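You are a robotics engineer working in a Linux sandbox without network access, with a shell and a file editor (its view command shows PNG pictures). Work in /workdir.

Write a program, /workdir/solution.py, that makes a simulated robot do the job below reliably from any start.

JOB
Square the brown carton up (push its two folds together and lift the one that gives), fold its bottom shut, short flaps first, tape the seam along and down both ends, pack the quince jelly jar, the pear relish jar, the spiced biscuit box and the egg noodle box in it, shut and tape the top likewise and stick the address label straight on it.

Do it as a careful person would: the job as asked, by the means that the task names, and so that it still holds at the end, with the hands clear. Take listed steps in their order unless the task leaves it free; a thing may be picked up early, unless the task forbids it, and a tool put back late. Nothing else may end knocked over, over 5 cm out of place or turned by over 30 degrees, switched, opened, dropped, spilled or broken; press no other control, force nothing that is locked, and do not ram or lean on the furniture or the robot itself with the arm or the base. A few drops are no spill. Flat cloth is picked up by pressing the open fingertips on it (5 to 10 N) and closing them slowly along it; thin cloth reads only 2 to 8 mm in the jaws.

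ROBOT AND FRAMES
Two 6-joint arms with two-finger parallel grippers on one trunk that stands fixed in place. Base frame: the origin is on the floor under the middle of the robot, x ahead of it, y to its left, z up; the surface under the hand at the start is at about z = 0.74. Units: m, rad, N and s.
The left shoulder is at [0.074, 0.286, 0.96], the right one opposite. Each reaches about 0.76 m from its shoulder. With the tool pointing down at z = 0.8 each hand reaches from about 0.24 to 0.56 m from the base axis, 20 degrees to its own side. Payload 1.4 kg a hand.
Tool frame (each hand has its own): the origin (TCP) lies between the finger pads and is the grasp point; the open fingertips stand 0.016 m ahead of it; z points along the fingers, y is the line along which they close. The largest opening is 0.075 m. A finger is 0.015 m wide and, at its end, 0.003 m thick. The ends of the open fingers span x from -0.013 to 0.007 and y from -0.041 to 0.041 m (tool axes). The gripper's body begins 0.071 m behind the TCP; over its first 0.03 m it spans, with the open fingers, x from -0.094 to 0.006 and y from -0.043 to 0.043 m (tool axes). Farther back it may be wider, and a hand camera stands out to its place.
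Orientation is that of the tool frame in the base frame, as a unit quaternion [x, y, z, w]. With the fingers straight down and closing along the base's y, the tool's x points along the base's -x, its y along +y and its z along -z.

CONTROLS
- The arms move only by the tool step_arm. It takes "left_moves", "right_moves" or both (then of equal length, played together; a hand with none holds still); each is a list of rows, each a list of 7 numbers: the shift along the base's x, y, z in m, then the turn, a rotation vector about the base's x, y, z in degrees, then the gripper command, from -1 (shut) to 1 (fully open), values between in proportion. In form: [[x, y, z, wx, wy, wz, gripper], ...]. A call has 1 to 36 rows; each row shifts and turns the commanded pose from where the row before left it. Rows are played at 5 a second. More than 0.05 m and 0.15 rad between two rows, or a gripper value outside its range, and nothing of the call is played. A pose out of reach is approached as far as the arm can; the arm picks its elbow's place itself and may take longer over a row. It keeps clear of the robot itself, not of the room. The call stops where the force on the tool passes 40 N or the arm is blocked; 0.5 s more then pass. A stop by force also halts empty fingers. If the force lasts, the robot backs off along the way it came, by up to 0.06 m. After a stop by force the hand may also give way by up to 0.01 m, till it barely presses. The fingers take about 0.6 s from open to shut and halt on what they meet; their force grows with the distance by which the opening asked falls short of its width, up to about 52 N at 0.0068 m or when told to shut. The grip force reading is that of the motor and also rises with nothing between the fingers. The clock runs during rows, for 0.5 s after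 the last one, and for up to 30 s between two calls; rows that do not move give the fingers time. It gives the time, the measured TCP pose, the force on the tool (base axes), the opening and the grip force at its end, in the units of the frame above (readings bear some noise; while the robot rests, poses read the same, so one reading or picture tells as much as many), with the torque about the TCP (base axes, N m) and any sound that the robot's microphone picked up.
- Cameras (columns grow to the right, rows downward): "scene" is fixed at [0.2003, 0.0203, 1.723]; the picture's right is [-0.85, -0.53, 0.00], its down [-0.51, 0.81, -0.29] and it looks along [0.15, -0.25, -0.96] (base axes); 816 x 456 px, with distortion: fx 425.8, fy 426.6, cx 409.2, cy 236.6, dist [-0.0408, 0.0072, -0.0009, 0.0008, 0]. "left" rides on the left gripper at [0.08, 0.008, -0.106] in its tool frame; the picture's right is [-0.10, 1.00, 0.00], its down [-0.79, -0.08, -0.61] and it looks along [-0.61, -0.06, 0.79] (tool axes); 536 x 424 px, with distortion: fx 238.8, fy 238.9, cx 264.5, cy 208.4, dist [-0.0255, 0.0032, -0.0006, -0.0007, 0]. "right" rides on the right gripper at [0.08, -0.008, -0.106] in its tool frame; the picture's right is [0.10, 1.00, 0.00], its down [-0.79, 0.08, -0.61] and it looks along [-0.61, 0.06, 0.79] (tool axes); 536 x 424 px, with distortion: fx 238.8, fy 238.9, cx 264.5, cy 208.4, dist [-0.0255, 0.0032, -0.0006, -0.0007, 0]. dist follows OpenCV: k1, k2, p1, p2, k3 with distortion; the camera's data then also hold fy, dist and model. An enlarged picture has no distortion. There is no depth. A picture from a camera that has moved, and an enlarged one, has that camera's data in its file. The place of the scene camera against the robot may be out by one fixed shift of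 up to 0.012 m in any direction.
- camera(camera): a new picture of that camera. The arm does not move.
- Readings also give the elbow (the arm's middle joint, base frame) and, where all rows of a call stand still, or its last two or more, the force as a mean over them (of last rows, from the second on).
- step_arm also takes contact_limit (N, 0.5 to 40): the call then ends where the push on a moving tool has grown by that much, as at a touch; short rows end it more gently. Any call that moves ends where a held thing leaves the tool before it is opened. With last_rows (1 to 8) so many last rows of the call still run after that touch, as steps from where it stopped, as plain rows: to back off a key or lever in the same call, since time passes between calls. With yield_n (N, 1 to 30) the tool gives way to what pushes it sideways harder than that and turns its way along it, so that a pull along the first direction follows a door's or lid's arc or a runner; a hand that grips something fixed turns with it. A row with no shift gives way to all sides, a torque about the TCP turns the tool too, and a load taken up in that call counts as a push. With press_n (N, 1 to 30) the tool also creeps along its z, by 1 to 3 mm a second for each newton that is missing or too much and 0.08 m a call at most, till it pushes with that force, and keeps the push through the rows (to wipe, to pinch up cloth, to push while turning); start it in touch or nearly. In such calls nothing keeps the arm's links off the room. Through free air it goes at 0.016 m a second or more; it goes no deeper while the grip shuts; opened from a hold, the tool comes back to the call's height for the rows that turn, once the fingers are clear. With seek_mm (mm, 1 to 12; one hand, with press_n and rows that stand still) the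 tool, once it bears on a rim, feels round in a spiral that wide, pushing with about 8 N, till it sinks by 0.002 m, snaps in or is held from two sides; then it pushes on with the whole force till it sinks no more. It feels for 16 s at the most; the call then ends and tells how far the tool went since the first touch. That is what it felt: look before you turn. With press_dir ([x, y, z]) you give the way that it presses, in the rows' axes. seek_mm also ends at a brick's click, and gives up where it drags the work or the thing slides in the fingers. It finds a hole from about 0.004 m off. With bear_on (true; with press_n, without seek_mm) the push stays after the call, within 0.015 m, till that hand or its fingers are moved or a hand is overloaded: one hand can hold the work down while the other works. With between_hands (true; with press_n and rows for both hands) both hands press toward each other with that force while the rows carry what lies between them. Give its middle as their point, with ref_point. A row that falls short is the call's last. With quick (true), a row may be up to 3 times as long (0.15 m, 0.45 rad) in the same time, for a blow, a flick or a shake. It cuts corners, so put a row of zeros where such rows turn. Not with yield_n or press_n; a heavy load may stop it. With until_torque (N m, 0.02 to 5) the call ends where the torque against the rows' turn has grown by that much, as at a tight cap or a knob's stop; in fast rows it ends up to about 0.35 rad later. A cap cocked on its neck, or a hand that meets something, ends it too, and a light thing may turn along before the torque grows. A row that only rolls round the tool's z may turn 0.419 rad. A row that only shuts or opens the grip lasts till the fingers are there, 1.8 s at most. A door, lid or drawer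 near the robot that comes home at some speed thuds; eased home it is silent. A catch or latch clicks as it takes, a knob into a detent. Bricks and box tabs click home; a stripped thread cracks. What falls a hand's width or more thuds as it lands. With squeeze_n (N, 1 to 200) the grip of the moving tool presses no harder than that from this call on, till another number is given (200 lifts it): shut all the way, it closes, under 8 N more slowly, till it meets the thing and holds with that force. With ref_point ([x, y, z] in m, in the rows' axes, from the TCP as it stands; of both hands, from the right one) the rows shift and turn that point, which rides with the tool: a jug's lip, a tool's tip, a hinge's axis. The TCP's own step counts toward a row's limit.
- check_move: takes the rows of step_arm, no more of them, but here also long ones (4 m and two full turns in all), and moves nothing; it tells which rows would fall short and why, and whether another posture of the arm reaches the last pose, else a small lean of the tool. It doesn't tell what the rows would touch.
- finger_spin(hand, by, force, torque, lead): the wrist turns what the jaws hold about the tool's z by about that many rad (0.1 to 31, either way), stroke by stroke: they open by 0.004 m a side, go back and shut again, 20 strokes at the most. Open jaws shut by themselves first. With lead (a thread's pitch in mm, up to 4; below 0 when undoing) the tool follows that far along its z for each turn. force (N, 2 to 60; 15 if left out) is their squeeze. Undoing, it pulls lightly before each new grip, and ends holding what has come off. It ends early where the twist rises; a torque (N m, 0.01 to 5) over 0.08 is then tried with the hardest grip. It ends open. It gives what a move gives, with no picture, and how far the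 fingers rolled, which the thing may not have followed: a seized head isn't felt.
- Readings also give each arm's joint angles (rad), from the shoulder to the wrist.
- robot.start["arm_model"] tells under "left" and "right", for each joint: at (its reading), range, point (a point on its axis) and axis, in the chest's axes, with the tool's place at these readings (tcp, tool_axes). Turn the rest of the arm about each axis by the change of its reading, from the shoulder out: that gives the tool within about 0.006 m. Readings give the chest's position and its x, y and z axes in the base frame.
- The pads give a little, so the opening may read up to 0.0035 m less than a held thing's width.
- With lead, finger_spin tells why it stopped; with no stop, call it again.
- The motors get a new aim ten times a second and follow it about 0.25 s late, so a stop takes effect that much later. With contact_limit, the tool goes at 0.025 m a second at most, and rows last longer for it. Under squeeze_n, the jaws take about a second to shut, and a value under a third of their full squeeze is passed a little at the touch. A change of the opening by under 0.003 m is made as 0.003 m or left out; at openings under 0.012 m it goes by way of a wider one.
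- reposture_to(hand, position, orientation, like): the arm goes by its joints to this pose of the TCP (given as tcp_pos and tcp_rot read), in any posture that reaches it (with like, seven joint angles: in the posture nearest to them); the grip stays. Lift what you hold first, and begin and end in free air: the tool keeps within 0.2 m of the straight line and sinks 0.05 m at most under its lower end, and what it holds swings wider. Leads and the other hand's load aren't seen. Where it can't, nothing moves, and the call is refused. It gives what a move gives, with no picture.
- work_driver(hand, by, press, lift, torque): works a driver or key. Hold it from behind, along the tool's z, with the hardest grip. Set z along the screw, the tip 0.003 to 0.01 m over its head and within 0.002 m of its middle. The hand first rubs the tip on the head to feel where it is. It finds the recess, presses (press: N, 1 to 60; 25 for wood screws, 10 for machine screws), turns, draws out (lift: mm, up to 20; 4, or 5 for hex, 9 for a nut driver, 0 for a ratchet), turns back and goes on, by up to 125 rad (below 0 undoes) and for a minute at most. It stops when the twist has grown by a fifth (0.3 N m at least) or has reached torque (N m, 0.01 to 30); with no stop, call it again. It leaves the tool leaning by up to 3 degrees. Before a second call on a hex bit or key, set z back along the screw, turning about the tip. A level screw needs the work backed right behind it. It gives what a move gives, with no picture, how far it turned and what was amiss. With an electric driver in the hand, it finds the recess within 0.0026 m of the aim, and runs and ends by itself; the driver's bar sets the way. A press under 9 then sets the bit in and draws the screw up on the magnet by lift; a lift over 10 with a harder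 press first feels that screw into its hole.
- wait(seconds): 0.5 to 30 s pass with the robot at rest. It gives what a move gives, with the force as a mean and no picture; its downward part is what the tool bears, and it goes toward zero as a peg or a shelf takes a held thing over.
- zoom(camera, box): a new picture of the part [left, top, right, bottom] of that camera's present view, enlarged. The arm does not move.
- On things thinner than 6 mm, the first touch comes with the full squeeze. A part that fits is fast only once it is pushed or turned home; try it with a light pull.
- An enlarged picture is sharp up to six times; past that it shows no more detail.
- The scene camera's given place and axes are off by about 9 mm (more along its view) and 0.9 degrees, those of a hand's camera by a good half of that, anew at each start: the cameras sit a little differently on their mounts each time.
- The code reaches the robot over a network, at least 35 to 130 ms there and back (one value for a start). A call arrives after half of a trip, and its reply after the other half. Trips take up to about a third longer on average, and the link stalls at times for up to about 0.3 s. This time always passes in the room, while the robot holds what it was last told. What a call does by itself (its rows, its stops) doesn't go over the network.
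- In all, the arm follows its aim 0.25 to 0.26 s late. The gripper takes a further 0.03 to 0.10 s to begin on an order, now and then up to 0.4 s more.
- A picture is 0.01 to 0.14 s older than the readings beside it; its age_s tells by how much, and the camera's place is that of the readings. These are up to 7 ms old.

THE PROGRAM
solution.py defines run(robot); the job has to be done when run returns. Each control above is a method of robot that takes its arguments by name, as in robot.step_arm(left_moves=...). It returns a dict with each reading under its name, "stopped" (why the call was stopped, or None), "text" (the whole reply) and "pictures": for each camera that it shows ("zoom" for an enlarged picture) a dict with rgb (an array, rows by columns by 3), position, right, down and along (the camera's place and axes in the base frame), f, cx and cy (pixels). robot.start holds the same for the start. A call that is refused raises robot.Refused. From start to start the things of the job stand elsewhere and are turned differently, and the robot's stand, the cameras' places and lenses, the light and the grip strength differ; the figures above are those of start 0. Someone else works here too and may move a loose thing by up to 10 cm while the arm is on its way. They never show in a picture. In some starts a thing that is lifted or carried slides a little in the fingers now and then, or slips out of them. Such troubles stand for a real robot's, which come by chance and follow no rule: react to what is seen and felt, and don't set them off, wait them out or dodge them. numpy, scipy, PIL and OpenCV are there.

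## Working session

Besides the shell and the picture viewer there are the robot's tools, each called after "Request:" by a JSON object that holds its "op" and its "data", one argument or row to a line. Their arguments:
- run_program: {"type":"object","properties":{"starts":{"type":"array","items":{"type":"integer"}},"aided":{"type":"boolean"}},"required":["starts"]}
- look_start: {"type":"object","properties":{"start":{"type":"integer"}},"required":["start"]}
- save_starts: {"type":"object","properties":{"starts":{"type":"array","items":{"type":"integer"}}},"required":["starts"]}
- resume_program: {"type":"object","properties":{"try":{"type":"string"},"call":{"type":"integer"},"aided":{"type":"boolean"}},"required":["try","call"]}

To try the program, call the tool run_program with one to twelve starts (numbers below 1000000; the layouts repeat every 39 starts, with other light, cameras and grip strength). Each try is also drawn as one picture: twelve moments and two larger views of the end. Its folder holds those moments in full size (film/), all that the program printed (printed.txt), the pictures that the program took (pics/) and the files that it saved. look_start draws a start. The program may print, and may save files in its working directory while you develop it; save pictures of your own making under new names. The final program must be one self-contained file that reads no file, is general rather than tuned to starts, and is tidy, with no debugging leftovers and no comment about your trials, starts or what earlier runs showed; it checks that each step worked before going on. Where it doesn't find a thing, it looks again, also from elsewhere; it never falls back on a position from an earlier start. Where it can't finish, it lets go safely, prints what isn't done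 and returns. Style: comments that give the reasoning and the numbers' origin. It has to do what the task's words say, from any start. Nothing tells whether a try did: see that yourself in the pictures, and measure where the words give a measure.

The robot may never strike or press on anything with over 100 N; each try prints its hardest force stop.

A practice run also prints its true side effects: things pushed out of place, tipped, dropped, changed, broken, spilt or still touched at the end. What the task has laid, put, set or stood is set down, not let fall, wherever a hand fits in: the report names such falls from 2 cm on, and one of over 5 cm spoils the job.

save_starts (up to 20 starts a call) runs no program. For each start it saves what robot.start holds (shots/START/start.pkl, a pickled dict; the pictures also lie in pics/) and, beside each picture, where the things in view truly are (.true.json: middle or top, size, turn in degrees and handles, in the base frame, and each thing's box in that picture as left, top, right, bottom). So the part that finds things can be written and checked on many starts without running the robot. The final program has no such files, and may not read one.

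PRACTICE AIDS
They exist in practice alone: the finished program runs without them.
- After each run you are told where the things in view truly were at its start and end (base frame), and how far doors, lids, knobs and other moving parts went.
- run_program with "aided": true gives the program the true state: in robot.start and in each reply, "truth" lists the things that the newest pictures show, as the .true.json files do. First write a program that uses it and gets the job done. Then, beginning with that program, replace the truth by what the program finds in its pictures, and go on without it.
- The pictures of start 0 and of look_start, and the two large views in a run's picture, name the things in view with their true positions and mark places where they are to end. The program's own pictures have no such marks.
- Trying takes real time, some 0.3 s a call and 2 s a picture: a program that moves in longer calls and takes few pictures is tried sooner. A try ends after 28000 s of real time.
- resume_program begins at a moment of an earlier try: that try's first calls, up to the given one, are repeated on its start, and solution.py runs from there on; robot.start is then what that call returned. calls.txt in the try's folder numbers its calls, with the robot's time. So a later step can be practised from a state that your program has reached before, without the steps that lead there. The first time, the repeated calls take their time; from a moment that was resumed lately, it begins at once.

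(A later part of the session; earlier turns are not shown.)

```bash
cd /workdir; cat src/j_tape.py
```

```text
# ---------------------------------------------------------------- picking up and setting down

def pick_up(shop, arm, thing, grip, width, squeeze, lift):
    """Take a thing that is so wide by a grip (the tool's pose in its frame); False if it has to be tried anew."""
    rig, opening = shop.rig, min(WIDEST, width + 0.026)
    shop.go(arm, thing.pose @ grip @ Pose(-0.055 * Z), grip=opening)
    if not shop.find(thing, arm):
        return False
    if norm(arm.pose.p - (thing.pose @ grip).p) > 0.07:
        shop.go(arm, thing.pose @ grip @ Pose(-0.055 * Z))
    rig.move(arm, thing.pose @ grip @ Pose(-0.03 * Z), step=0.015)
    rig.settle(arm)
    rig.move(arm, thing.pose @ grip, step=0.01)
    rig.settle(arm)
    # Shut at full speed, a finger that meets the thing first would strike it.
    rig.move(arm, arm.target, grip=width - 0.004, rows=7, squeeze_n=squeeze)
    rig.move(arm, arm.target, grip=0, rows=3)
    shop.note("grip", thing.pose.p)
    if abs(arm.width - width) < 0.006:
        # The jaws centre it and turn it square to them; the hand's other errors stay.
        arm.carry(thing, grip.inv() + (arm.pose.inv() @ (thing.pose @ grip.p)) * (1, 0, 1))
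        stood, thing.pose = thing.pose, None
        rig.move(arm, arm.target, rows=2)
        rig.move(arm, arm.target + lift * Z, step=0.012)
        if abs(arm.width - width) < 0.006:
            return True
        arm.carry(None)
        thing.pose = stood
    rig.move(arm, arm.target, grip=opening, rows=5)
    rig.move(arm, arm.target @ Pose(-0.055 * Z), step=0.015)
    shop.find(thing, arm)
    return False


def set_down(shop, arm, pose, above=0.05):
    """Lower the held thing onto its place, let that take the weight, and let go."""
    rig, thing, tool = shop.rig, arm.load, pose @ arm.hold.inv()
    shop.go(arm, tool + above * Z)
    rig.settle(arm)
    rig.move(arm, tool + 0.01 * Z, step=0.015)
    rig.move(arm, tool, step=0.004)
    arm.carry(None)
    rig.play({arm: [arm.goal] * 3})
    thing.pose, arm.grip = pose, arm.width - 0.004
    shop.note("down", thing.pose.p)
    rig.move(arm, tool, grip=min(WIDEST, arm.width + 0.024), rows=7)
    rig.move(arm, tool @ Pose(-0.055 * Z), step=0.015)


# ---------------------------------------------------------------- the tape gun
# Only with the tool's x toward the roller can the wrist lean the gun as far as the work needs.
# The wrist does not roll far enough to take it so as it lies, so it is turned on its board first.

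HANDLE = 0.024
WORKING = Pose((-0.057, -0.0175, 0.027), axes(-Z, x=X))
TURNING = [Pose((-0.08, -0.0175, 0.027), rot(Y, -tilt) @ axes(-Z, x=-X)) for tilt in (0, 15, 30)]


def grasp_stations(pose, grip):
    return [(pose @ grip, 0.05), (pose @ grip @ Pose(-0.055 * Z), 0.05), (pose @ grip + 0.03 * Z, 0.05)]


def shift_gun(shop, places, then=()):
    """Lay the gun on the best of the places, where the grips then will be within reach."""
    right, gun = shop.right, shop.gun
    grip, place = shop.choose(right, [((grip, place), grasp_stations(gun.pose, grip) + [station for each in (grip, *then)
                                                                                      for station in grasp_stations(place, each)])
                                      for grip in TURNING for place in places], shop.all(gun, shop.gun_board))
    if not pick_up(shop, right, gun, grip, HANDLE, 200, 0.025):
        return False
    set_down(shop, right, place, 0.025)
    return True


def take_gun(shop):
    right, gun, board = shop.right, shop.gun, shop.gun_board.pose
    shop.find(gun)
    shop.gun_home = shop.gun_home or gun.pose
    for _ in range(6):
        if min(right.room(inverse(1, pose)) for pose, _ in grasp_stations(gun.pose, WORKING)) < 0.05:
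            shift_gun(shop, [level(*(board @ (along * Y))[:2], yaw, BOARD) @ Pose(-vec(*HUB, 0))
                             for yaw in range(20, 76, 5) for along in (-0.06, -0.03, 0, 0.03, 0.06)], [WORKING])
        elif pick_up(shop, right, gun, WORKING, HANDLE, 200, 0.07):
            shop.gun_rest = right.target @ right.hold - 0.07 * Z
            return
    raise Trouble("the right hand does not get hold of the tape gun")


def return_gun(shop):
    if not any(shift_gun(shop, [shop.gun_home]) for _ in range(4)):
        raise Trouble("the tape gun is not back in its place")


# ---------------------------------------------------------------- taping
# A station of the roller is its x and z in the rim's frame, how far the gun leans from level
# toward the right, and the force along x and z. Tape sticks where the roller presses with 3 N
# or more; it rips as it comes off the roll, and snaps on the blade as the gun is lifted away.

ON_TOP, ON_END = SHEET / 2 + 0.01, LONG + SHEET + 0.01
TOP_LEAN, END_LEAN = 60, 125


def gun_hand(shop, x, z, tilt):
    return shop.carton.pose @ Pose((x, 0, z), rot(Y, tilt) @ rot(X, 90)) @ Pose(-ROLLER) @ shop.right.hold.inv()


def roll(shop, *stations):
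    """Take the roller from the first station through the others; True if tape came off."""
    right, rows = shop.right, []
    for start, end in zip(np.array(stations), np.array(stations[1:])):
        count = max(2, (np.abs(end - start) / (0.008, 0.008, 5, 2, 2)).max())
        rows += [start + share * (end - start) for share in steps(0, 1, 1 / count)]
    shop.rig.play({right: [right.solve(gun_hand(shop, *row[:3])) for row in rows]},
                  {right: [(right.hold @ ROLLER, shop.carton.pose.R @ vec(row[3], 0, row[4])) for row in rows]})
    log('ROLL', np.round(stations[-1], 3), (shop.carton.pose.inv() @ (right.pose @ right.hold @ ROLLER)).round(3), (right.felt(right.hold @ ROLLER) @ shop.carton.pose.R).round(1))
    return "rip" in shop.rig.heard


def bring_gun(shop, x, z, tilt):
    """Hold the roller at a station, and look again at both the gun and the carton."""
    shop.go(shop.right, gun_hand(shop, x, z, tilt))
    shop.see_held(shop.right)
    shop.see_carton()
    shop.rig.move(shop.right, gun_hand(shop, x, z, tilt), rows=2)
    shop.rig.settle(shop.right)


def cut(shop, x, tilt):
    roll(shop, (x, ON_TOP, tilt, 0, -7), (x, ON_TOP, tilt, 0, 0), (x, ON_TOP + 0.02, tilt, 0, 0))
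    shop.rig.move(shop.right, gun_hand(shop, x, 0.08, tilt), gun_hand(shop, x + 0.12, 0.11, tilt))


def tape_seam(shop):
    """Roll tape along the seam; the left hand makes way once the roller holds the flaps down."""
    rig, left = shop.rig, shop.left
    start, end = LONG - 0.006, 0.006 - LONG
    bring_gun(shop, start, ON_TOP + 0.02, TOP_LEAN)
    roll(shop, (start, ON_TOP + 0.02, TOP_LEAN, 0, 0), (start, ON_TOP, TOP_LEAN, 0, 0), (start, ON_TOP, TOP_LEAN, 0, -8),
         (0.04, ON_TOP, TOP_LEAN, 0, -8))
    rig.move(left, left.target, force=-2 * Z, rows=3)
    rig.move(left, left.target + 0.015 * Z, left.target + 0.03 * Z - 0.12 * shop.carton.pose.R[:, 0], rows=3)
    shop.park(left)
    roll(shop, (0.04, ON_TOP, TOP_LEAN, 0, -8), (end, ON_TOP, TOP_LEAN - 15, 0, -7))
    cut(shop, end, TOP_LEAN - 15)
    shop.go(shop.right, gun_hand(shop, ON_END + 0.04, 0.03, END_LEAN))
    shop.note("seam")
    if not longs_shut(shop):
        raise Trouble("the tape does not hold the flaps")


def brace(shop):
    """Straddle the upper left edge: one finger holds the carton down, the other backs its end wall."""
    rig, left, rim = shop.rig, shop.left, shop.carton.pose
    options = []
    for tilt in (35, 45, 55, 62):
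        for sign in (1, -1):
            for askew in (0, 10, 20):
                R = rot(Z, askew) @ axes(X * sin(tilt) - Z * cos(tilt), x=sign * Y)
                pose = rim @ at_point(vec(0.02 * cos(tilt) - LONG - SHEET, 0, SHEET / 2 - 0.02 * sin(tilt)), R, TIP)
                options.append((pose, [(pose, 0.04, *shop.carton.shapes), (pose @ BACK, 0.04)]))
    pose = shop.choose(left, options)
    shop.go(left, pose @ BACK, grip=0.04)
    if shop.carton_moved():
        return brace(shop)
    rig.move(left, pose + 0.008 * Z - 0.008 * rim.R[:, 0], step=0.012)
    rig.settle(left)
    rig.move(left, pose - 0.003 * rim.R[:, 0], force=-2 * Z, rows=4)
    rig.move(left, pose, force=-7 * Z + 1.5 * rim.R[:, 0], rows=4)


def tape_end(shop):
    """Roll tape up the right end wall, and on over the seam's tape."""
    rig, left = shop.rig, shop.left
    low, high, start = -0.048, -0.008, LONG - 0.006
    shop.go(shop.right, gun_hand(shop, ON_END + 0.04, 0.03, END_LEAN))
    brace(shop)
    bring_gun(shop, ON_END + 0.015, low, END_LEAN)
    roll(shop, (ON_END + 0.015, low, END_LEAN, 0, 0), (ON_END, low, END_LEAN, -2, 0))
    rig.play({left: [left.goal]}, {left: (TIP, -7 * Z + 3.5 * shop.carton.pose.R[:, 0])})
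    roll(shop, (ON_END, low, END_LEAN, -2, 0), (ON_END, low, END_LEAN, -5.5, 0))
    for a, b in zip(np.linspace(low, high, 5), np.linspace(low, high, 5)[1:]):
        roll(shop, (ON_END, a, END_LEAN, -5.5, 0), (ON_END, b, END_LEAN, -5.5, 0))
    shop.note("wall")
    roll(shop, (ON_END, high, END_LEAN, -5.5, 0), (ON_END, high, END_LEAN, -2, 0))
    rig.play({left: [left.goal]}, {left: (TIP, -7 * Z)})
    roll(shop, (ON_END, high, END_LEAN, -2, 0), (ON_END + 0.008, high, END_LEAN, 0, 0), (ON_END + 0.006, ON_TOP + 0.012, END_LEAN - 15, 0, 0),
         (start, ON_TOP + 0.014, TOP_LEAN, 0, 0))
    shop.see_carton()
    roll(shop, (start, ON_TOP + 0.014, TOP_LEAN, 0, 0), (start, ON_TOP, TOP_LEAN, 0, 0), (start, ON_TOP, TOP_LEAN, 0, -7),
         (0.05, ON_TOP, TOP_LEAN, 0, -7))
    cut(shop, 0.05, TOP_LEAN)
    rig.move(left, left.target, rows=3)
    rig.move(left, left.target @ BACK, step=0.012)
    shop.note("end")


# ---------------------------------------------------------------- turning the carton with both hands

def quarter_turn(shop):
    """Turn the standing carton clockwise about its middle, with a fingertip of each hand on opposite walls."""
    rig = shop.rig

    def hand(arm, key, share, gap=0.0):
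        frame, R = start.toward(end, share) @ Pose(R=rot(Z, -90 * quarters)), rot(Z, -90 * share * key[1]) @ key[0]
        point = frame @ vec(arm.side * (deep + SHEET + gap), arm.side * (0.018 - wide), -0.016)
        return at_point(point, R, foremost(R, -arm.side * frame.R[:, 0]))

    for _ in range(4):
        start, keys = shop.carton.pose, {}
        quarters = round(heading(start.R[:, 0]) / 90)
        deep, wide = (WIDE, LONG) if quarters % 2 else (LONG, WIDE)
        end = level(*work_place(shop).p[:2], 90 * quarters - 90, start.p[2])
        states = [(share, gap, shop.carton.but(pose=start.toward(end, share)).shapes)
                  for share, gap in ((0, 0), (1, 0), (0.33, 0), (0.67, 0), (0, 0.015))]
        for arm, tilts in ((shop.left, (30, 45, 60)), (shop.right, (2, 8, 15, 25))):
            options = [(lean(arm.side * azimuth, tilt, roll), follows) for azimuth in range(0, 121, 30) for tilt in tilts
                       for roll in range(-180, 180, 30) for follows in (0, 0.5, 1)]
            keys[arm] = shop.choose(arm, [(key, [(hand(arm, key, share, gap), 0, *shapes) for share, gap, shapes in states])
                                          for key in options], mate=False)
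        for arm in rig.arms:
            shop.go(arm, hand(arm, keys[arm], 0, 0.015), grip=0)
        if not shop.carton_moved():
            break
    rig.settle(*rig.arms)
    rig.play({arm: arm.line(hand(arm, keys[arm], 0), rows=4) + [arm.solve(hand(arm, keys[arm], share)) for share in steps(0, 1, 0.05)]
              for arm in rig.arms})
    rig.settle(*rig.arms, within=0.002)
    rig.play({arm: arm.line(hand(arm, keys[arm], 1, 0.015), hand(arm, keys[arm], 1, 0.02) + 0.05 * Z, step=0.015) for arm in rig.arms})
    shop.carton = shop.carton.but(pose=end)
    shop.see_carton(shift=0.012)


def half_turn(shop):
    quarter_turn(shop)
    quarter_turn(shop)
    shop.carton = shop.carton.but(pose=shop.carton.pose @ Pose(R=rot(Z, 180)))


def lay_over(shop):
    """Clamp the standing carton by its ends, and lay it on its far wall with the open end toward the robot.

    Each hand is open and bears with the pad of its outer finger, as the fingers' backs are slippery.
    They hold it toward the wall that has to come up, so that its own weight helps it over."""
    rig, pivot, place = shop.rig, vec(0, -0.032, -0.045), work_place(shop)

    def state(share):
        R = shop.carton.pose.toward(lying.pose, share).R
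        moving = shop.carton.but(pose=at_point((1 - share) * (shop.carton.pose @ pivot) + share * (lying.pose @ pivot), R, pivot))
        return moving.but(pose=moving.pose + (TABLE - moving.lowest + 0.006 * sin(180 * share) ** 0.5) * Z)

    def hand(arm, key, share, gap=0.0):
        frame, (R, follows) = frames[share], key
        R = frame.R @ rot(X, max(0, 90 * share - follows)) @ R
        pad = vec(0, np.sign(arm.side * R[:, 1] @ frame.R[:, 0]) * WIDEST / 2, TIP[2])
        return at_point(frame @ (pivot + arm.side * (LONG + SHEET + gap) * X), R, pad)

    def both(shares, gap, squeeze, press=0):
        rig.play({arm: arm.line(*(hand(arm, keys[arm], share, gap) for share in shares)) for arm in rig.arms},
                 {arm: (TIP, -arm.side * squeeze * place.R[:, 0] - press * Z) for arm in rig.arms})

    lying = shop.carton.but(pose=place @ Pose(0.075 * Y, rot(X, -90)))
    lying = lying.but(pose=lying.pose + (TABLE - lying.lowest) * Z)
    shares, keys = np.linspace(0, 1, 21), {}
    for _ in range(4):
        frames = {share: state(share).pose for share in shares}
        states = [(share, gap, state(share).shapes) for share, gap in ((0, 0.02), (1, 0.02), *((share, 0) for share in shares[::5]))]
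        for arm in rig.arms:
            # At these slants the inner finger stays 1 cm or more off the near wall.
            options = [(rot(X, raised) @ axes(-arm.side * X * cos(slant) - Z * sin(slant), x=sign * Y), follows)
                       for slant, raised in ((30, 55), (30, 70), (38, 60), (38, 75), (45, 70), (45, 85)) for sign in (1, -1) for follows in (55, 70)]
            keys[arm] = shop.choose(arm, [(key, [(hand(arm, key, share, gap), WIDEST, *shapes) for share, gap, shapes in states])
                                          for key in options], mate=False)
        for arm in rig.arms:
            shop.go(arm, hand(arm, keys[arm], 0, 0.02), grip=WIDEST)
        if not shop.carton_moved():
            break
    rig.settle(*rig.arms)
    for gap in (0.005, 0):
        both([0] * 3, gap, 0)
    both([0] * 4, 0, 6)
    shop.note("clamped")
    for k in range(1, 21, 4):
        both(shares[k:k + 4], 0, 6)
        shop.note(f"s{k + 3}")
    both([1] * 3, 0, 6, 1.5)
    shop.note("laid")
    both([1] * 3, 0, 0)
    both([1] * 3, 0.02, 0)
    shop.carton = Carton(lying.pose @ Pose(-DEEP * Z, rot(X, 180)), -lying.skew, floored=True)
    shop.park(shop.left)
    shop.see_carton(shop.right, shift=0.012)
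```

```bash
cd /workdir; cat src/k_pack.py src/l_label.py exp/s1.py
```

```text
# ---------------------------------------------------------------- packing
# The hand fits between the flaps only with its jaws closing along the carton's length, near the
# middle, and with the fingers' straight edges toward a long wall. So the goods go in two rows of
# two, each against a long wall, and the carton stands endwise to the right arm, whose wrist can
# then face either wall.

class Slot:
    """How a good is packed: its size along the carton and across it, its place (x, and the side
    of y), the turns of the hand that grip it so, and how far from its middle it is held."""

    def __init__(self, size, x, side, yaws, squeeze, toward=0.0):
        self.width, self.squeeze = size[0], squeeze
        self.frame = Pose((x, side * (WIDE - size[1] / 2 - 0.004), 0.006 - DEEP), rot(Z, -90 * side))
        # Any lower, and the hand's camera would meet a flap. The lean centres the hand's body between the flaps.
        hold = Pose((-toward, 0, 0.058), lean(0, 6))
        self.grips = [Pose(R=rot(Z, yaw)) @ hold for yaw in yaws]
        self.tool = self.frame @ hold


# Light boxes are spoilt by a hard grip.
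SLOTS = [Slot((0.048, 0.075), -0.037, 1, (0, 180), 10, 0.012), Slot((0.06, 0.048), -0.033, -1, (90, 270), 10),
         *(Slot((0.05, 0.055), 0.038, side, range(0, 360, 20), 20) for side in (1, -1))]


def pack_place(shop):
    work = work_place(shop).p
    place = vec(max(0.39, shop.front(work[1]) + 0.095), max(work[1] - 0.06, min(work[1], -0.25)), TABLE)
    return level(*place[:2], bearing(shop.right, place) + 180, TABLE)


def reach_stations(pose, width):
    return [(pose, min(WIDEST, width + 0.026)), (pose @ Pose(-0.055 * Z), WIDEST), (pose + 0.06 * Z, width)]


def packable(shop, good, slot, pose):
    """The score and the grip with which the right hand can take a good from a pose, pointing straight down."""
    return shop.rank(shop.right, [(grip, reach_stations(pose @ grip, slot.width)) for grip in slot.grips], shop.all(good), False)


def free_places(shop, good, slot):
    """Poses on the table or the parts board, clear of all else, from which a good can be packed."""
    spots = np.array([[x, y, BOARD + 0.03, 0.0] for x in np.arange(0.24, 0.5, 0.01) for y in np.arange(-0.2, 0.14, 0.01)])
    on_board = shop.board.shapes[0].beyond(shop.board.pose.inv() @ spots[:, :3])[:, :2].max(1)
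    margins = [0.44 - np.linalg.norm(spots[:, :2] - (0.06, -0.3), axis=1), 0.56 - np.linalg.norm(spots[:, :2] - (0.06, 0.3), axis=1),
               3 * (np.abs(on_board + 0.005) - 0.03), spots[:, 0] - shop.front(0) - 0.04]
    margins += [shape.gaps(spots) - 0.055 for shape in shop.room(good, shop.board, shop.gun_board)]
    margins += [shape.gaps(spots) - 0.09 for shape in shop.carton.shapes]
    best = np.min(margins, 0).argmax()
    places = [level(*spots[best, :2], good.place[2] + turned, BOARD if on_board[best] < 0 else TABLE) for turned in range(-90, 91, 30)]
    scores = [packable(shop, good, slot, place)[0] for place in places]
    log('spot', spots[best, :2], np.min(margins, 0)[best].round(3), np.round(scores, 1))
    return [place for place, score in zip(places, scores) if score >= min(0.8, max(scores) - 0.1)]


def relay(shop, good, slot):
    """Bring a good nearer with a leaning hand, as the right one has to point straight down to pack it."""
    places, size, plans = free_places(shop, good, slot), 2 * good.parts[0].half, []
    height = max(shape.corners()[:, 2].max() for shape in good.parts)
    for arm in shop.rig.arms:
        options = []
        for yaw in range(0, 360, 90 if good.period else 15):
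            width = size[0] if yaw % 180 else size[1]
            for tilt in (0, 15, 30, 40, 50, -15, -30) if width < 0.065 else ():
                for askew in (0, -8, 8) if good.period else (0,):
                    grip = Pose((0, 0, height - 0.014), lean(yaw, tilt) @ rot(X, askew))
                    for place in places:
                        options.append(((arm, grip, width, place), reach_stations(good.pose @ grip, width) + reach_stations(place @ grip, width), askew))
        for exact in (True, False):
            score, key = shop.rank(arm, [option[:2] for option in options if exact == (option[2] == 0)], shop.all(good), False)
            plans.append((min(score, 1) - 0.7 * (not exact) - 0.01 * len(plans), key))
    score, key = max(plans, key=lambda plan: plan[0])
    SCORES.append(('relay', score)); log('relay', good.name, round(score, 2), key and (key[0].name, key[1].R[:, 2].round(2)))
    if key is None:
        raise Trouble(f"{good.name} is out of reach")
    arm, grip, width, place = key
    shop.park(shop.right if arm is shop.left else shop.left)
    if pick_up(shop, arm, good, grip, width, slot.squeeze, 0.06):
        set_down(shop, arm, place)
    shop.park(shop.left)


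def put_in(shop, slot, grip):
    """Lower the held good into the carton clear of the flaps, take it to its wall, and set it down there."""
    rig, right = shop.rig, shop.right

    def hand(height, off_wall=0.0, tilt=0.0):
        rim = shop.carton.pose
        pose = rim @ slot.tool @ Pose(-slid * X) + height * Z + off_wall * (rim.R @ slot.frame.R[:, 0])
        return pose.turned(rot(rim.R[:, 1], tilt), pose.p - 0.03 * Z)

    slid = 0.0
    # High up, the wrist cannot point straight down.
    tilt = shop.choose(right, [(tilt, [(hand(0.18, 0.018, tilt), 0)]) for tilt in (0, 8, 16)])
    shop.go(right, hand(0.18, 0.018, tilt))
    shop.see_held(right)
    slid = np.clip((right.hold.p - grip.inv().p)[0] / 2, -0.005, 0.005)
    shop.see_carton(near=2, far=2)
    rig.move(right, hand(0.18, 0.018, tilt), step=0.015)
    for nudge in (0, 0.004, 0.008):
        outward = nudge * shop.carton.pose.R @ unit(np.sign(slot.frame.p) * (1, 1, 0))
        rig.move(right, hand(0.1, 0.012), hand(0.078) + outward, step=0.012)
        rig.settle(right)
        # One that stops short has come down on a neighbour.
        if all(rig.move(right, hand(height) + outward, step=0.008) and right.pose.p[2] < right.target.p[2] + 0.016 for height in (0.035, 0)):
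            break
        shop.note("short")
        rig.move(right, hand(0.085), step=0.012)
        shop.see_carton(near=2, far=2)
    else:
        raise Trouble(f"{right.load.name} does not go into the carton")
    shop.note("in")
    right.carry(None)
    rig.move(right, right.target - 0.002 * Z, rows=3)
    right.grip = right.width
    rig.move(right, right.target, grip=right.width + 0.009, rows=5)
    shop.note("left")
    rig.move(right, hand(0.07), hand(0.135, 0.004), step=0.015)


def pack_next(shop):
    """Pack the good that is easiest to take; its place is then free for those out of reach."""
    right, waiting = shop.right, [(good, slot) for good, slot in zip(shop.goods, SLOTS) if good.pose]
    for _ in range(6):
        score, grip, good, slot = max(((*packable(shop, good, slot, good.pose), good, slot) for good, slot in waiting), key=lambda o: o[0])
        log('direct', good.name, round(score, 2))
        if score < 0.4:
            relay(shop, *min(waiting, key=lambda each: norm(each[0].pose.p[:2] - (0.06, -0.3))))
        elif pick_up(shop, right, good, grip, slot.width, slot.squeeze, 0.06):
            put_in(shop, slot, grip)
            return
    raise Trouble("the goods are not all packed")


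# ---------------------------------------------------------------- the label
# It bends only across its middle, where it droops by some 20 degrees. It comes off its backing,
# and off a finger, with a light pull, and sticks where it is pressed.

class LabelPinch:
    """A pinch on the overhang, in the frame of the label's middle as it lies. The hand is turned
    by so much from the label's length and slopes down by so much, as then does the half it holds."""

    def __init__(self, turned, slope, sign):
        self.ahead, sideways = rot(Z, turned) @ X, abs(sin(turned))
        tip = vec(0.016 - LABEL[0] / 2 - 0.005 * sideways, -0.02 * sin(turned), 0)
        self.meeting = at_point(tip, axes(self.ahead * cos(slope) - Z * sin(slope), y=sign * Z), TIP)
        self.rise = (0.041 + 0.017 * sideways) * sin(slope) * Z  # keeps that half's lowest edge on the level
        self.shut = self.meeting + self.rise
        spin = math.radians(slope) * cross(Z, self.ahead)
        halves = (Pose(-LABEL[0] / 4 * X).turned(turn(spin), tip) + self.rise,
                  Pose(LABEL[0] / 4 * X).turned(turn(spin * X), tip) + sideways * self.rise)
        self.halves = [Box(pose, LABEL * (0.5, 1, 1), "white") for pose in halves]


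def label_places(shop):
    """The label's frame on its feeder, and the two in which it lies straight along the seam."""
    return (shop.feeder.pose @ Pose(FEEDER[1].pose.p),
            [shop.carton.pose @ Pose(SHEET / 2 * Z, rot(Z, turned)) for turned in (0, 180)])


def plan_label(shop):
    """The hand, its pinch and the label's end on the seam; from straight ahead and nearly level if it can be."""
    fed, places = label_places(shop)
    boxes, plans = shop.room(shop.feeder) + shop.feeder.shapes[:1], []
    for turns in ((0,), (30, -30), (60, -60), (90, -90)):
        for slope in (12, 20, 30):
            for arm in shop.rig.arms:
                score, key = shop.rank(arm, [((arm, pinch, end), [(fed @ pinch.meeting, 0.024), (fed @ (pinch.meeting - 0.03 * pinch.ahead), 0.024),
                                                                  (fed @ pinch.shut + 0.09 * Z, 0), (place @ pinch.shut, 0, *shop.carton.shapes),
                                                                  (place @ (pinch.shut - 0.04 * pinch.ahead), 0.01), (place @ pinch.shut + 0.06 * Z, 0)])
                                             for pinch in (LabelPinch(turned, slope, sign) for turned in turns for sign in (1, -1))
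                                             for end, place in enumerate(places)], boxes, False)
                plans.append((min(score, 0.6) - 0.005 * len(plans), key))
    score, key = max(plans, key=lambda plan: plan[0])
    SCORES.append(('label', score)); log('label', round(score, 2), key and (key[0].name, key[1].meeting.R[:, 2].round(2), key[2]))
    if key is None:
        raise Trouble("the label is out of reach")
    return key


def take_label(shop, arm, pinch):
    rig = shop.rig
    for _ in range(4):
        shop.go(arm, label_places(shop)[0] @ (pinch.meeting - 0.03 * pinch.ahead + 0.015 * Z), grip=0.024)
        if shop.find(shop.feeder):
            break
    fed = label_places(shop)[0]
    rig.move(arm, fed @ (pinch.meeting - 0.028 * pinch.ahead), step=0.012)
    rig.settle(arm)
    rig.move(arm, fed @ pinch.meeting, step=0.008)
    rig.settle(arm)
    rig.move(arm, arm.target, grip=0.008, rows=4)
    rig.move(arm, fed @ pinch.shut, grip=0, rows=5, squeeze_n=25)
    shop.note("label", fed.p)
    rig.move(arm, fed @ (pinch.shut - 0.02 * pinch.ahead + 0.09 * Z), step=0.01)
    arm.carry(Thing("the label", [block((*LABEL[:2], 0.03), None, z=-0.04)], None), pinch.shut.inv())


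def white_at(shop, point):
    shares = colour_map(shop.glance(point, 0.1), ("white",), point[2])
    return shares[np.linalg.norm(MAP - point[:2], axis=-1) < 0.025].mean() > 0.25


def label_on(place, parts):
    label = Thing("the label", parts, (("white",), 0.002, LABEL[:2]), floor=place.p[2], period=360)
    label.pose = place
    return label


def plan_dabs(shop, arm, place, mate=True):
    """A hand's poses for pressing the label down with both fingertips; wiping would drag the carton along."""
    options = []
    for R in (lean(heading(place.R[:, 0]) + turned, tilt, roll) for turned in (0, 90, 180, 270) for tilt in (5, 20, 35, 50) for roll in (0, 180)):
        across = cross(R[:, 1], Z)
        reach = np.abs(across @ place.R) @ (LABEL * (0.25, 0.5, 0)) - 0.01
        dabs = [at_point(place @ (half * LABEL[0] / 4 * X) + share * reach * across, R, foremost(R, -Z))
                for half in (1, -1) for share in (0, 1, -1)]
        options.append((dabs, [(dabs[0] + 0.07 * Z, 0.04), *((pose, 0.04) for pose in dabs[:3])]))
    return shop.choose(arm, options, mate=mate)


def stick_label(shop):
    """One hand lays the label along the seam, and holds on till the other presses its free half down."""
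    rig = shop.rig
    shop.see_carton()
    shop.find(shop.feeder)
    holder, pinch, end = plan_label(shop)
    presser = shop.left if holder is shop.right else shop.right
    # Drawn a little backward as it comes down, the drooping half spreads out and does not stub.
    above = 0.045 * Z + 0.01 * X
    for _ in range(3):
        shop.park(presser)
        take_label(shop, holder, pinch)
        place = label_places(shop)[1][end]
        shop.go(holder, place @ (pinch.shut + above + 0.015 * Z))
        holder.carry(None)
        shop.go(presser, plan_dabs(shop, presser, place, arm_balls(holder, holder.solve(place @ pinch.shut))[0])[0] + 0.07 * Z, grip=0.04)
        shop.see_carton()
        shop.note("over")
        if white_at(shop, place @ (0.02 * Z)):
            break
        shop.park(holder)
        if not white_at(shop, label_places(shop)[0].p):
            raise Trouble("the label is lost")
    else:
        raise Trouble("the label does not come off its feeder")
    aim = place = label_places(shop)[1][end]
    for _ in range(4):
        rig.move(holder, aim @ (pinch.shut + above), aim @ pinch.shut, step=0.01)
        rig.settle(holder, within=0.002)
        label = label_on(place, pinch.halves)
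        shop.find(label)
        off = place.inv() @ label.pose
        if norm(off.p) < 0.008 and abs(heading(off.R[:, 0])) < 2:
            break
        aim = place @ label.pose.inv() @ aim
    dabs = plan_dabs(shop, presser, label.pose)
    rig.move(presser, dabs[0] + 0.015 * Z, dabs[0], step=0.012)
    rig.move(presser, dabs[0], force=-3 * Z, rows=2)
    rig.play({holder: holder.line(holder.target - 0.2 * pinch.rise, rows=4), presser: [presser.goal]},
             {presser: (TIP, -9 * Z)}, {holder: 0.008})
    shop.note("tacked")
    rig.move(holder, holder.target - 0.04 * aim.R @ pinch.ahead, step=0.006)
    shop.park(holder)
    for pose in dabs[1:] + dabs[:1]:
        rig.move(presser, presser.target + 0.015 * Z, rows=3)
        rig.move(presser, pose + 0.025 * Z, pose, step=0.012)
        rig.move(presser, pose, force=-9 * Z, rows=3)
    rig.move(presser, presser.target + 0.08 * Z, step=0.015)
    shop.see_carton()
    label = label_on(label_places(shop)[1][end], [block(LABEL, "white")])
    shop.find(label, presser)
    shop.note("stuck")
    if abs(wrap(heading(label.pose.R[:, 0]) - heading(shop.carton.pose.R[:, 0]), 180)) > 5:
        raise Trouble("the label is stuck on askew")


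def gun_down(s): set_down(s, s.right, s.gun_rest)
def look_goods(s):
    for good in s.goods: s.find(good, s.left)
STAGES = [('survey', lambda s: s.survey()), ('slide', slide_to_board), ('open', open_carton), ('stand', lambda s: stand_up(s, work_place(s))), ('square', square_up),
  ('pre', lambda s: (start_fold(s, 'right', s.grip), start_fold(s, 'left'))), ('shorts', press_shorts), ('longs', press_longs),
  ('gun', take_gun), ('seam', tape_seam), ('end1', tape_end), ('down1', gun_down), ('spin', half_turn), ('gun2', take_gun), ('end2', tape_end), ('down2', gun_down),
  ('lay', lay_over), ('stand2', lambda s: stand_up(s, pack_place(s))), ('goods', look_goods), *((f'pack{k}', pack_next) for k in range(4)),
  ('pre2', lambda s: (start_fold(s, 'right', draw_to_work(s, [0])), start_fold(s, 'left'))), ('shorts2', press_shorts), ('longs2', press_longs),
  ('gun3', take_gun), ('seam2', tape_seam), ('end3', tape_end), ('down3', gun_down), ('spin2', half_turn), ('gun4', take_gun), ('end4', tape_end), ('down4', gun_down),
  ('return', return_gun), ('label', stick_label)]
def run(robot): run_stages(robot, STAGES)
```

```bash
cd /workdir; cat src/z_dev.py; cat tools/dry.py; cat tools/drypatch.py; cat mk.sh tools/lg.sh
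```

```text
# ================================================================ dev harness
import glob, json, os, pickle, sys, types, traceback, time
np.set_printoptions(precision=4, suppress=True, linewidth=190)
DRY = False
_out = None


def log(*a):
    global _out
    if DRY: return print(*a)
    _out = _out or open('log.txt', 'w', buffering=1)
    print(f'[{PX.n} {PX.t:.0f}s]', *a, file=_out)


class Proxy:
    def __init__(s, robot):
        s.r, s.start, s.n, s.T, s.t, s.Refused = robot, robot.start, 0, {}, robot.start['time_s'], robot.Refused
        s.note(robot.start)

    def note(s, rep):
        s.now = {x['name'].replace('brown carton ', ''): x for x in rep.get('truth') or []}
        s.T.update(s.now); s.t = rep.get('time_s', s.t); s.last = rep

    def __getattr__(s, name):
        def call(**kw):
            rep = getattr(s.r, name)(**kw); s.n += 1; s.note(rep)
            t = rep['text']
            if rep.get('stopped'): log('   STOP', rep['stopped'][:150], where())
            if 'out of reach' in t and name == 'step_arm':
                i = t.index('out of reach'); log('   SHORT', t[max(0, i - 12):i + 270].replace('\n', ' '), where())
            if rep.get('heard'): log('   SOUND', str(rep['heard'])[:70], where())
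            return rep
        return call


def where(n=2):
    skip = ('call', 'play', 'move', 'where', '_choose', 'choose', '_see', 'note', '_note', 'settle', '_find')
    return '<' + ' '.join(f'{f.name}:{f.lineno}' for f in [f for f in traceback.extract_stack() if f.name not in skip][::-1][:n]) + '>'


def _register():
    m = sys.modules.setdefault('sol', types.ModuleType('sol'))
    for k, v in list(globals().items()):
        if isinstance(v, type) and v.__module__ in (__name__, 'builtins', 'sol') and k not in dir(__builtins__):
            v.__module__ = 'sol'; setattr(m, k, v)


def ck(name, shop):
    if DRY: return
    _register(); rig = shop.rig; r = rig.robot; rig.robot = shop.fit = None
    for v in rig.lenses.values(): v.rgb = None
    pickle.dump((shop, name, r.n, r.T), open(f'ck_{r.n:04d}_{r.t:.1f}_{name}.pkl', 'wb')); rig.robot = r
    log(f'== ck {name}')


def truth_text():
    s = ''; x = PX.now.get('brown carton')
    if x: s += f" C={x['centre']} yaw={x['yaw']:.0f} tilt={x['tilt']}"
    for n, x in sorted(PX.now.items()):
        if 'now' in x: s += f" {''.join(w[0] for w in n.split())}={x['now']:.0f}"
    return s


def keep(view, tag):
    if not DRY: cv2.imwrite(f'k{PX.n:04d}_{tag}.jpg', view.rgb[..., ::-1], [cv2.IMWRITE_JPEG_QUALITY, 88])
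    return view


def keep_fit(fit, shapes, tag):
    tiles = []
    for o in getattr(fit, 'outlines', [])[-4:]:
        v = o.view; s = 400 / max(v.size); img = cv2.resize(v.rgb, None, fx=s, fy=s, interpolation=cv2.INTER_AREA)
        for p, r in zip((v.project(o.place(shapes)[o.kept]) + .5) * s - .5, o.rim):
            if abs(p).max() < 900: cv2.circle(img, (int(p[0] * 16), int(p[1] * 16)), 16, (255, 0, 0) if r else (0, 80, 255), -1, cv2.LINE_AA, 4)
        t = np.zeros((400, 400, 3), np.uint8); t[:img.shape[0], :img.shape[1]] = img; tiles.append(t)
    if tiles: cv2.imwrite(f'k{PX.n:04d}_{tag}.jpg', np.hstack(tiles)[..., ::-1], [cv2.IMWRITE_JPEG_QUALITY, 88])


def _note(self, tag, point=None):
    s = ''
    for a in self.rig.arms:
        s += f' {a.name[0]}: F={a.felt().round(1)} err={(1000 * (a.pose.p - a.target.p)).round()} w={a.width:.4f}'
    if not DRY:
        lens = self.rig.preview(); p = self.carton.pose @ (-0.03 * Z) if point is None else point; u = lens.project(p); h = 0.2 * lens.f / norm(p - lens.pose.p)
        box = np.r_[np.maximum(u - h, 0), np.minimum(u + h, lens.size)]
        if (box[2:] - box[:2]).min() > 20: keep(self.rig.look(None, box), tag.replace(' ', '_'))
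    log('NOTE', tag, s, truth_text())
Shop.note = _note
_see0, _choose0, _find0 = Shop.see_carton, Shop.choose, Shop.find


def _see(self, *a, **k):
    if DRY: return self.carton
    before = self.carton
    try: return _see0(self, *a, **k)
    finally:
        c, f = self.carton, self.fit
        keep_fit(f, before.varied(*f.values).shapes, 'fit')
        log(f'SEE q={f.quality:.2f} n={len(getattr(f,"outlines",[]))} d={(1000 * f.values[:2]).round()} p={c.pose.p.round(3)} yaw={heading(c.pose.R[:, 0]):.1f} skew={c.skew:.1f} folds={[round(v) for v in c.folds.values()]} |', truth_text(), where(1))


def why(self, arm, stations, boxes=None, mate=True):
    names = {id(CHEST): 'chest', id(TABLE_TOP): 'table'}; out = []
    others = self.mate(arm) if mate is True else None if mate is False else mate
    for k, (pose, width, *touched) in enumerate(stations):
        q = inverse(arm.side, pose); r = arm.room(q)
        if q is None: out.append((-9, f's{k}:far')); continue
        j = np.minimum(q - RANGE[:, 0], RANGE[:, 1] - q).argmin(); out.append((r / 0.15, f's{k}:J{j + 1} {r:.2f}'))
        for b in [CHEST, *(self.room() if boxes is None else boxes)]:
            g = b.gaps(arm_balls(arm, q, width)[0]).min(); out.append((g / 0.012, f's{k}:{names.get(id(b), b.paint)} {g:.3f}'))
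        for i, b in enumerate([TABLE_TOP, *touched]):
            g = clearance(arm, q, [], None, width, [b]); out.append((g / 0.012, f's{k}:touch{i - 1} {g:.3f}'))
        if others is not None: g = clearance(arm, q, [], others, width); out.append((g / 0.012, f's{k}:mate {g:.3f}'))
    out.sort(); return out[0][0], ', '.join(t for _, t in out[:3])


def _choose(self, arm, options, *a, **k):
    t = time.time(); options = list(options)
    try: key = _choose0(self, arm, options, *a, **k)
    except Trouble:
        rooms = [min(arm.room(inverse(arm.side, s[0])) for s in st) for _, st in options]
        for w in sorted(why(self, arm, options[i][1], *a, **k) for i in np.argsort(rooms)[-12:])[-3:]: log('  WHY', w[1], where(1))
        raise
    st = [s for kk, s in options if kk is key][0]; R = st[0][0].R
    log(f'choose {arm.name[0]} {self.score:.2f} #{[kk is key for kk, s in options].index(True)}/{len(options)} az={heading(R[:, 2]):.0f} tilt={math.degrees(math.acos(-R[2, 2])):.0f} x={R[:, 0].round(1)} {time.time() - t:.1f}s', why(self, arm, st, *a, **k)[1] if self.score < 0.9 else '', where(1))
    SCORES.append((where(2), self.score)); return key


def _find(self, thing, *a):
    if DRY: return True
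    before = thing.place; r = _find0(self, thing, *a)
    log(f'FIND {thing.name} q={self.fit.quality:.2f}', thing.place.round(3), 'moved', ((thing.place - before) * (1000, 1000, 1)).round(), where(1)); return r
Shop.see_carton, Shop.choose, Shop.find = _see, _choose, _find
_held0 = Shop.see_held


def _held(self, arm):
    if DRY: return True
    hold, thing = arm.hold, arm.load; r = _held0(self, arm); f = self.fit
    keep_fit(f, moved(arm.pose @ Pose((f.values[0], 0, f.values[1]), rot(Y, f.values[2])) @ hold, thing.parts), 'held')
    log(f'HELD q={f.quality:.2f} n={len(getattr(f,"outlines",[]))} slid={(f.values * (1000, 1000, 1)).round(1)} +-{(f.doubt * (1000, 1000, 1)).round(1)} w={arm.width:.4f} F={arm.felt().round(1)}', where(1)); return r
Shop.see_held = _held
SCORES = []
RESUME = '*'


def run_stages(robot, stages, until=None):
    global PX
    PX = Proxy(robot); _register(); names = [n for n, _ in stages]; first = 0
    if robot.start['time_s'] > 0:
        path = sorted((p for p in glob.glob(f"/workdir/runs/{RESUME}/ck_*.pkl") if abs(float(p.split('_')[-2]) - robot.start['time_s']) < 12),
                      key=lambda p: -abs(float(p.split('_')[-2]) - robot.start['time_s']))
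        for p in path[::-1]:
            shop, name, n, T = pickle.load(open(p, 'rb'))
            if norm(shop.right.read_pose.p - robot.start['right_tcp_pos']) < 0.02: break
        else: raise RuntimeError('no ck')
        fresh = Shop(types.SimpleNamespace(start=pickle.load(open('/workdir/shots/0/start.pkl', 'rb'))))
        for new, old in [(fresh, shop), (fresh.rig, shop.rig), *zip(fresh.things, shop.things), *zip(fresh.rig.arms, shop.rig.arms)]:
            for k, v in new.__dict__.items():
                if k not in old.__dict__ or k in ('parts', 'weight', 'middle'): setattr(old, k, v)
        [a.take_reading(robot.start) for a in shop.rig.arms]; shop.rig.robot = PX; PX.n = n; first = names.index(name) + 1; print('resumed', p)
    else:
        shop = Shop(PX)
    for name, stage in stages[first:]:
        try: stage(shop)
        except Exception as e:
            if DRY: raise
            log(traceback.format_exc()); print('FAILED in', name, repr(e), f'call {PX.n} t={PX.t:.0f}'); shop.carton and shop.note('failed'); return
        ck(name, shop)
        if name == until: break
    print(f'done to {name} call {PX.n} t={PX.t:.0f}')
"""dry.py [-v] [layouts...] : run solution.py on a kinematic mock with perception bypassed"""
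import sys,pickle,runpy,os,io,contextlib,traceback,collections
exec(open('/workdir/tools/lay.py').read().split("if __name__")[0])
class Mock:
    class Refused(Exception): pass
    def __init__(s,n):
        s.start=pickle.load(open(f'/workdir/shots/{n}/start.pkl','rb')); s.t=0
        s.pose={h:Pose(s.start[h+'_tcp_pos'],Rotation.from_quat(s.start[h+'_tcp_rot']).as_matrix()) for h in('left','right')}; s.g={'left':1,'right':1}
    def rep(s,**k):
        r=dict(s.start); r.update(stopped=None,text='',time_s=round(s.t,1),heard=None)
        for h,sd in(('left',-1),('right',1)):
            arm=getattr(s.shop,h); q=arm.goal-arm.sag(arm.goal)
            r[h+'_joint angles']=np.insert(q,2,0).tolist(); r[h+'_tcp_pos']=s.pose[h].p.tolist(); r[h+'_tcp_rot']=Rotation.from_matrix(s.pose[h].R).as_quat().tolist(); r[h+'_gripper_width']=max((s.g[h]+1)*0.0375,getattr(arm,'mock_w',0.003))
        r.update(k); return r
    def step_arm(s,**kw):
        for h in('left','right'):
            for r in kw.get(h+'_moves',[]):
                assert norm(r[:3])<=0.05 and norm(np.radians(r[3:6]))<=0.15 and abs(r[6])<=1
                s.pose[h]=Pose(s.pose[h].p+r[:3],turn(np.radians(r[3:6]))@s.pose[h].R); s.g[h]=r[6]
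        s.t+=0.5+0.2*max(len(kw.get(h+'_moves',[])) for h in('left','right')); return s.rep()
    def wait(s,seconds): s.t+=seconds; return s.rep()
    def camera(s,camera): return s.rep(pictures={camera:s.start['pictures'][camera]})
    def zoom(s,camera,box): return s.rep(pictures={'zoom':s.start['pictures'][camera]})
BOARDS={5:(0.5,0.14,-90),11:(0.365,-0.005,101),25:(0.47,0.16,-90),36:(0.43,0.08,-90)}
def fake_survey(G,n,mk):
    def survey(s):
        mk.shop=s; o=layout(n); lv=G['level']; rng=np.random.default_rng(n)
        B=lv(*BOARDS[n],TABLE) if n in BOARDS else lv(*o['B'].p[:2],heading(o['B'].R[:,0]),TABLE)
        s.board.pose=B; T=o['T']; yaw=heading(B.R[:,0])
        for th,nm,d in zip(s.goods,('spiced biscuit box','egg noodle box','pear relish jar','quince jelly jar'),((-0.052,-0.044),(0.057,-0.045),(0.047,-0.13),(-0.048,-0.13))):
            p=T[nm]['centre'] if nm in T else B@vec(*d,0); th.pose=lv(*p[:2],yaw,BOARD)
        s.feeder.pose=lv(*(B@vec(0,0.075,0))[:2],yaw+90,BOARD)
        g=(o['G'].p[0],o['G'].p[1],heading(o['G'].R[:,0])) if 'G' in o else (B.p[0]+rng.uniform(-0.02,0.02),B.p[1]-rng.uniform(0.575,0.63),rng.uniform(-8,10))
        s.gun.pose=lv(*g,BOARD); s.gun_board.pose=lv(g[0],g[1],g[2]+90,TABLE)
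        e=B.p[0]-rng.uniform(0.18,0.21); s.edge=lv(e,0,0,TABLE); s.card.pose=lv(e+0.39,B.p[1]-0.3,0,TABLE)
        K=o['K']; s.carton=G['Carton'](lv(*(K@vec(0.0675,0,0))[:2],heading(K.R[:,0]))@G['Pose'](-0.0505*Y,rot(X,90)),88).resting()
        s.rig.play({a:G['joint_line'](a.side,a.goal,G['PARKED']) for a in s.rig.arms})
    return survey
def one(n,verbose):
    g=runpy.run_path(os.environ.get('SOL','/workdir/solution.py')); G=g['run'].__globals__; G['DRY']=True; mk=Mock(n); S=G['Shop']
    S.survey=fake_survey(G,n,mk); G['Arm'].strain=lambda s: np.zeros(6); S.tell_apart=lambda s,*a,**k: 0
    if os.path.exists('/workdir/tools/drypatch.py'): exec(open('/workdir/tools/drypatch.py').read(),G)
    buf=io.StringIO(); err=None
    try:
        with contextlib.redirect_stdout(sys.stdout if verbose else buf): g['run'](mk)
    except Exception as e: err=(traceback.format_exc()[-500:] if type(e).__name__!='Trouble' else f'{e} '+' '.join(f'{f.name}:{f.lineno}' for f in traceback.extract_tb(e.__traceback__)[3:]))
    return n,err,mk.t,G['SCORES']
if __name__=='__main__':
    os.makedirs('/tmp/dry',exist_ok=True); os.chdir('/tmp/dry'); v='-v' in sys.argv; ns=[int(a) for a in sys.argv[1:] if a!='-v'] or range(39)
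    import multiprocessing as mp
    res=[one(n,v) for n in ns] if len(ns)==1 else mp.get_context('fork').Pool(2).starmap(one,[(n,v) for n in ns],1)
    low=collections.defaultdict(list)
    errs=collections.defaultdict(list)
    for n,err,t,sc in res:
        if err: errs[err if 'File' in err else __import__('re').sub(r'\[.*?\]','[]',err)].append(n)
    for e,l in errs.items(): print('FAIL',l,e.replace('_choose','').replace('the ',''))
    for n,err,t,sc in res:
        for w,s in sc: low[w].append((round(s,2),n))
    print('ok',sum(not r[1] for r in res),'of',len(res),'time',round(np.mean([r[2] for r in res])))
    for w,l in low.items():
      if min(l)[0]<float(os.environ.get('LOW',0.9)): print(w,'median',np.median([s for s,_ in l]).round(2),'worst',' '.join(f'{s}({n})' for s,n in sorted(l)[:5]))
_pu=pick_up
def pick_up(shop,arm,thing,grip,width,*a):
    arm.mock_w=width; return _pu(shop,arm,thing,grip,width,*a)
_sd=set_down
def set_down(shop,arm,*a,**k):
    r=_sd(shop,arm,*a,**k); arm.mock_w=0.003; return r
_pi=put_in
def put_in(shop,*a,**k):
    r=_pi(shop,*a,**k); shop.right.mock_w=0.003; return r
white_at=lambda *a: True
#!/bin/bash
# mk.sh exp/file.py : library + dev harness + experiment -> solution.py
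cd /workdir; cat src/[a-y]_*.py src/z_dev.py "$@" > solution.py; python3 -m py_compile solution.py && echo built
#!/bin/bash
# lg.sh run start [from-pattern] : compact log
f=/workdir/runs/$1_start$2/log.txt
awk -v p="${3:-.}" '$0 ~ p {on=1} on' $f | grep -v '^  File\|^    [a-z~^]\|^  *[~^]\|^Trace\|^$' | sed -E 's/ [a-z]*t[f]=-?[0-3]( |$)/ /g; s/ [a-z]*t[f]=-?[0-3]( |$)/ /g; s/ [bflr]bf=-?[01]( |$)/ /g; s/ [bflr]bf=-?[01]( |$)/ /g; s/ [br]w=[0-9]+//g; s/folds=\[0, 0, 0, 0\] //; s/  +/ /g; s/\[ /[/g' | cut -c1-${W:-200}
```

```bash
cd /workdir; grep -h "STOP\|SHORT" runs/04[1-9]*/log.txt runs/05*/log.txt | cut -c1-330 | sed -E 's/^\[[0-9]+ [0-9]+s\] +//' | sort | uniq | head -30; echo; grep -H "FIND" runs/0[45]*/log.txt | awk '{ n=split($0,a,"moved \\["); split(a[2],b," "); if (b[1]+0>14||b[1]+0<-14||b[2]+0>14||b[2]+0<-14) print }' | cut -c1-160 | head; grep -H "SEE" runs/0[45]*/log.txt | awk '{ n=split($0,a,"d=\\["); split(a[2],b," "); if (b[1]+0>24||b[1]+0<-24||b[2]+0>24||b[2]+0<-24) print }' | cut -c1-140 | head; ls runs | tail -12
```

```text
SHORT  right hand out of reach, approached as far as the arm can: row 1 (row 1: the arm can't take that pose from this posture; short by 0.0 m and 0.052 rad) right joints allow a turn abou <put_in:2259 pack_next:2273>
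SHORT ] left hand out of reach, approached as far as the arm can: row 1 (row 1: the arm would meet the robot's body; short by 0.003 m and 0.035 rad) right_tcp_pos: [0.4179, -0.3575, 0.8193 <go:1263 pin_lower_flap:1454>
SHORT ] left hand out of reach, approached as far as the arm can: row 18 (row 18: the arm would meet the other arm; short by 0.025 m and 0.105 rad) right_tcp_pos: [0.3434, -0.2769, 0.9638] right_tcp_rot: [0.479, 0.875, 0.009, 0.073] right_force: [-0.3, 0.3, -1.1] right_moment: [-0.01, -0 <go:1311 quarter_turn:2119>
SHORT ] left hand out of reach, approached as far as the arm can: row 32 (row 32: the arm would meet the other arm; short by 0.005 m and 0.105 rad) right_tcp_pos: [0.3558, -0.2755, 0.9641] right_tcp_rot: [0.495, 0.868, 0.022, 0.033] right_force: [0.1, 0.0, -1.9] right_moment: [-0.03, -0. <go:1311 quarter_turn:2119>
SHORT ] left hand out of reach, approached as far as the arm can: row 32 (row 32: the arm would meet the robot's body; short by 0.022 m and 0.035 rad) right_tcp_pos: [0.4354, -0.3947, 0.77 <go:1272 pin_lower_flap:1464>
SHORT ] left hand out of reach, approached as far as the arm can: row 4 (row 4: the arm would meet the robot's body; short by 0.019 m and 0.017 rad) right_tcp_pos: [0.4138, -0.4079, 0.9588 <push_folds:1497 open_carton:1507>
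SHORT ] left hand out of reach, approached as far as the arm can: row 6 (row 6: the arm would meet the robot's body; short by 0.003 m and 0.0 rad) right_tcp_pos: [0.4005, -0.2596, 0.9534]  <push_folds:1497 open_carton:1507>
STOP stopped in row 13 (left hand): the held thing left the tool; the commanded pose is now the measured one <shear:1637 square_up:1645>
STOP stopped in row 14 (right hand): the force on the tool passed its limit at 59 N (the readings are from after the stop); the commanded pose is now the m <put_in:2253 pack_next:2273>
STOP stopped in row 6 (left hand): the held thing left the tool; the commanded pose is now the measured one <pick_up:1890 relay:2232>
STOP stopped in row 6 (right hand): the held thing left the tool; the commanded pose is now the measured one <pick_up:1890 pack_next:2272>
STOP stopped in row 7 (right hand): the held thing left the tool; the commanded pose is now the measured one <go:1311 bring_gun:2019>

runs/048_start0/log.txt:[540 836s] FIND the noodle box q=0.85 [ 0.333 -0.013 90.403] moved [-48.  20.  -1.] <pick_up:1875>
runs/048_start0/log.txt:[609 930s] FIND the biscuit box q=0.54 [ 0.372  0.045 88.354] moved [ -5. -32.  -3.] <pick_up:1897>
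runs/041_start28/log.txt:[46 97s] SEE q=0.80 n=2 d=[  9. -25.] p=[ 0.374 -0.2    0.746] yaw=-111.4 skew=88.0 folds=[0, 0, 0, 0] |  C=[0.458,
runs/042_start0/log.txt:[127 226s] SEE q=0.46 n=2 d=[87. -1.] p=[ 0.507 -0.236  0.91 ] yaw=-93.1 skew=45.1 folds=[0, 0, 0, -1] |  C=[0.47, -
runs/042_start31/log.txt:[46 96s] SEE q=0.66 n=2 d=[ -8. -26.] p=[ 0.395 -0.057  0.746] yaw=-110.9 skew=88.0 folds=[0, 0, 0, 0] |  C=[0.474,
runs/044_start16/log.txt:[119 221s] SEE q=0.39 n=2 d=[36. -0.] p=[ 0.456 -0.282  0.91 ] yaw=-90.3 skew=45.6 folds=[0, 0, 0, 2] |  C=[0.41, -
runs/046_start16/log.txt:[210 370s] SEE q=0.29 n=3 d=[-10.  39.] p=[ 0.422 -0.268  0.91 ] yaw=-87.0 skew=-1.5 folds=[82, 85, 90, 1] |  C=[0.
runs/046_start9/log.txt:[46 94s] SEE q=0.71 n=2 d=[-19. -33.] p=[ 0.402 -0.205  0.746] yaw=-109.1 skew=88.0 folds=[0, 0, 0, 0] |  C=[0.476, 
runs/046_start9/log.txt:[56 104s] SEE q=0.65 n=2 d=[-13. -27.] p=[ 0.407 -0.203  0.746] yaw=-104.9 skew=88.0 folds=[0, 0, 0, 0] |  C=[0.478,
runs/048_start0/log.txt:[679 1034s] SEE q=0.53 n=2 d=[ 4. 33.] p=[ 0.426 -0.202  0.843] yaw=-93.4 skew=1.7 folds=[0, 18, -1, -6] |  C=[0.367
runs/048_start0/log.txt:[716 1084s] SEE q=0.42 n=3 d=[ -6. -34.] p=[ 0.421 -0.269  0.843] yaw=-88.0 skew=3.0 folds=[98, 99, -1, -6] |  C=[0.
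runs/048_start0/log.txt:[735 1104s] SEE q=0.45 n=3 d=[ -1. -37.] p=[ 0.421 -0.306  0.843] yaw=-81.3 skew=2.7 folds=[93, 95, -1, -6] |  C=[0.
046_start9
047_start0
048_start0
049_start0
050_start0
051_start0
051_start9
052_start0
053_start11
053_start16
053_start28
053_start9
```

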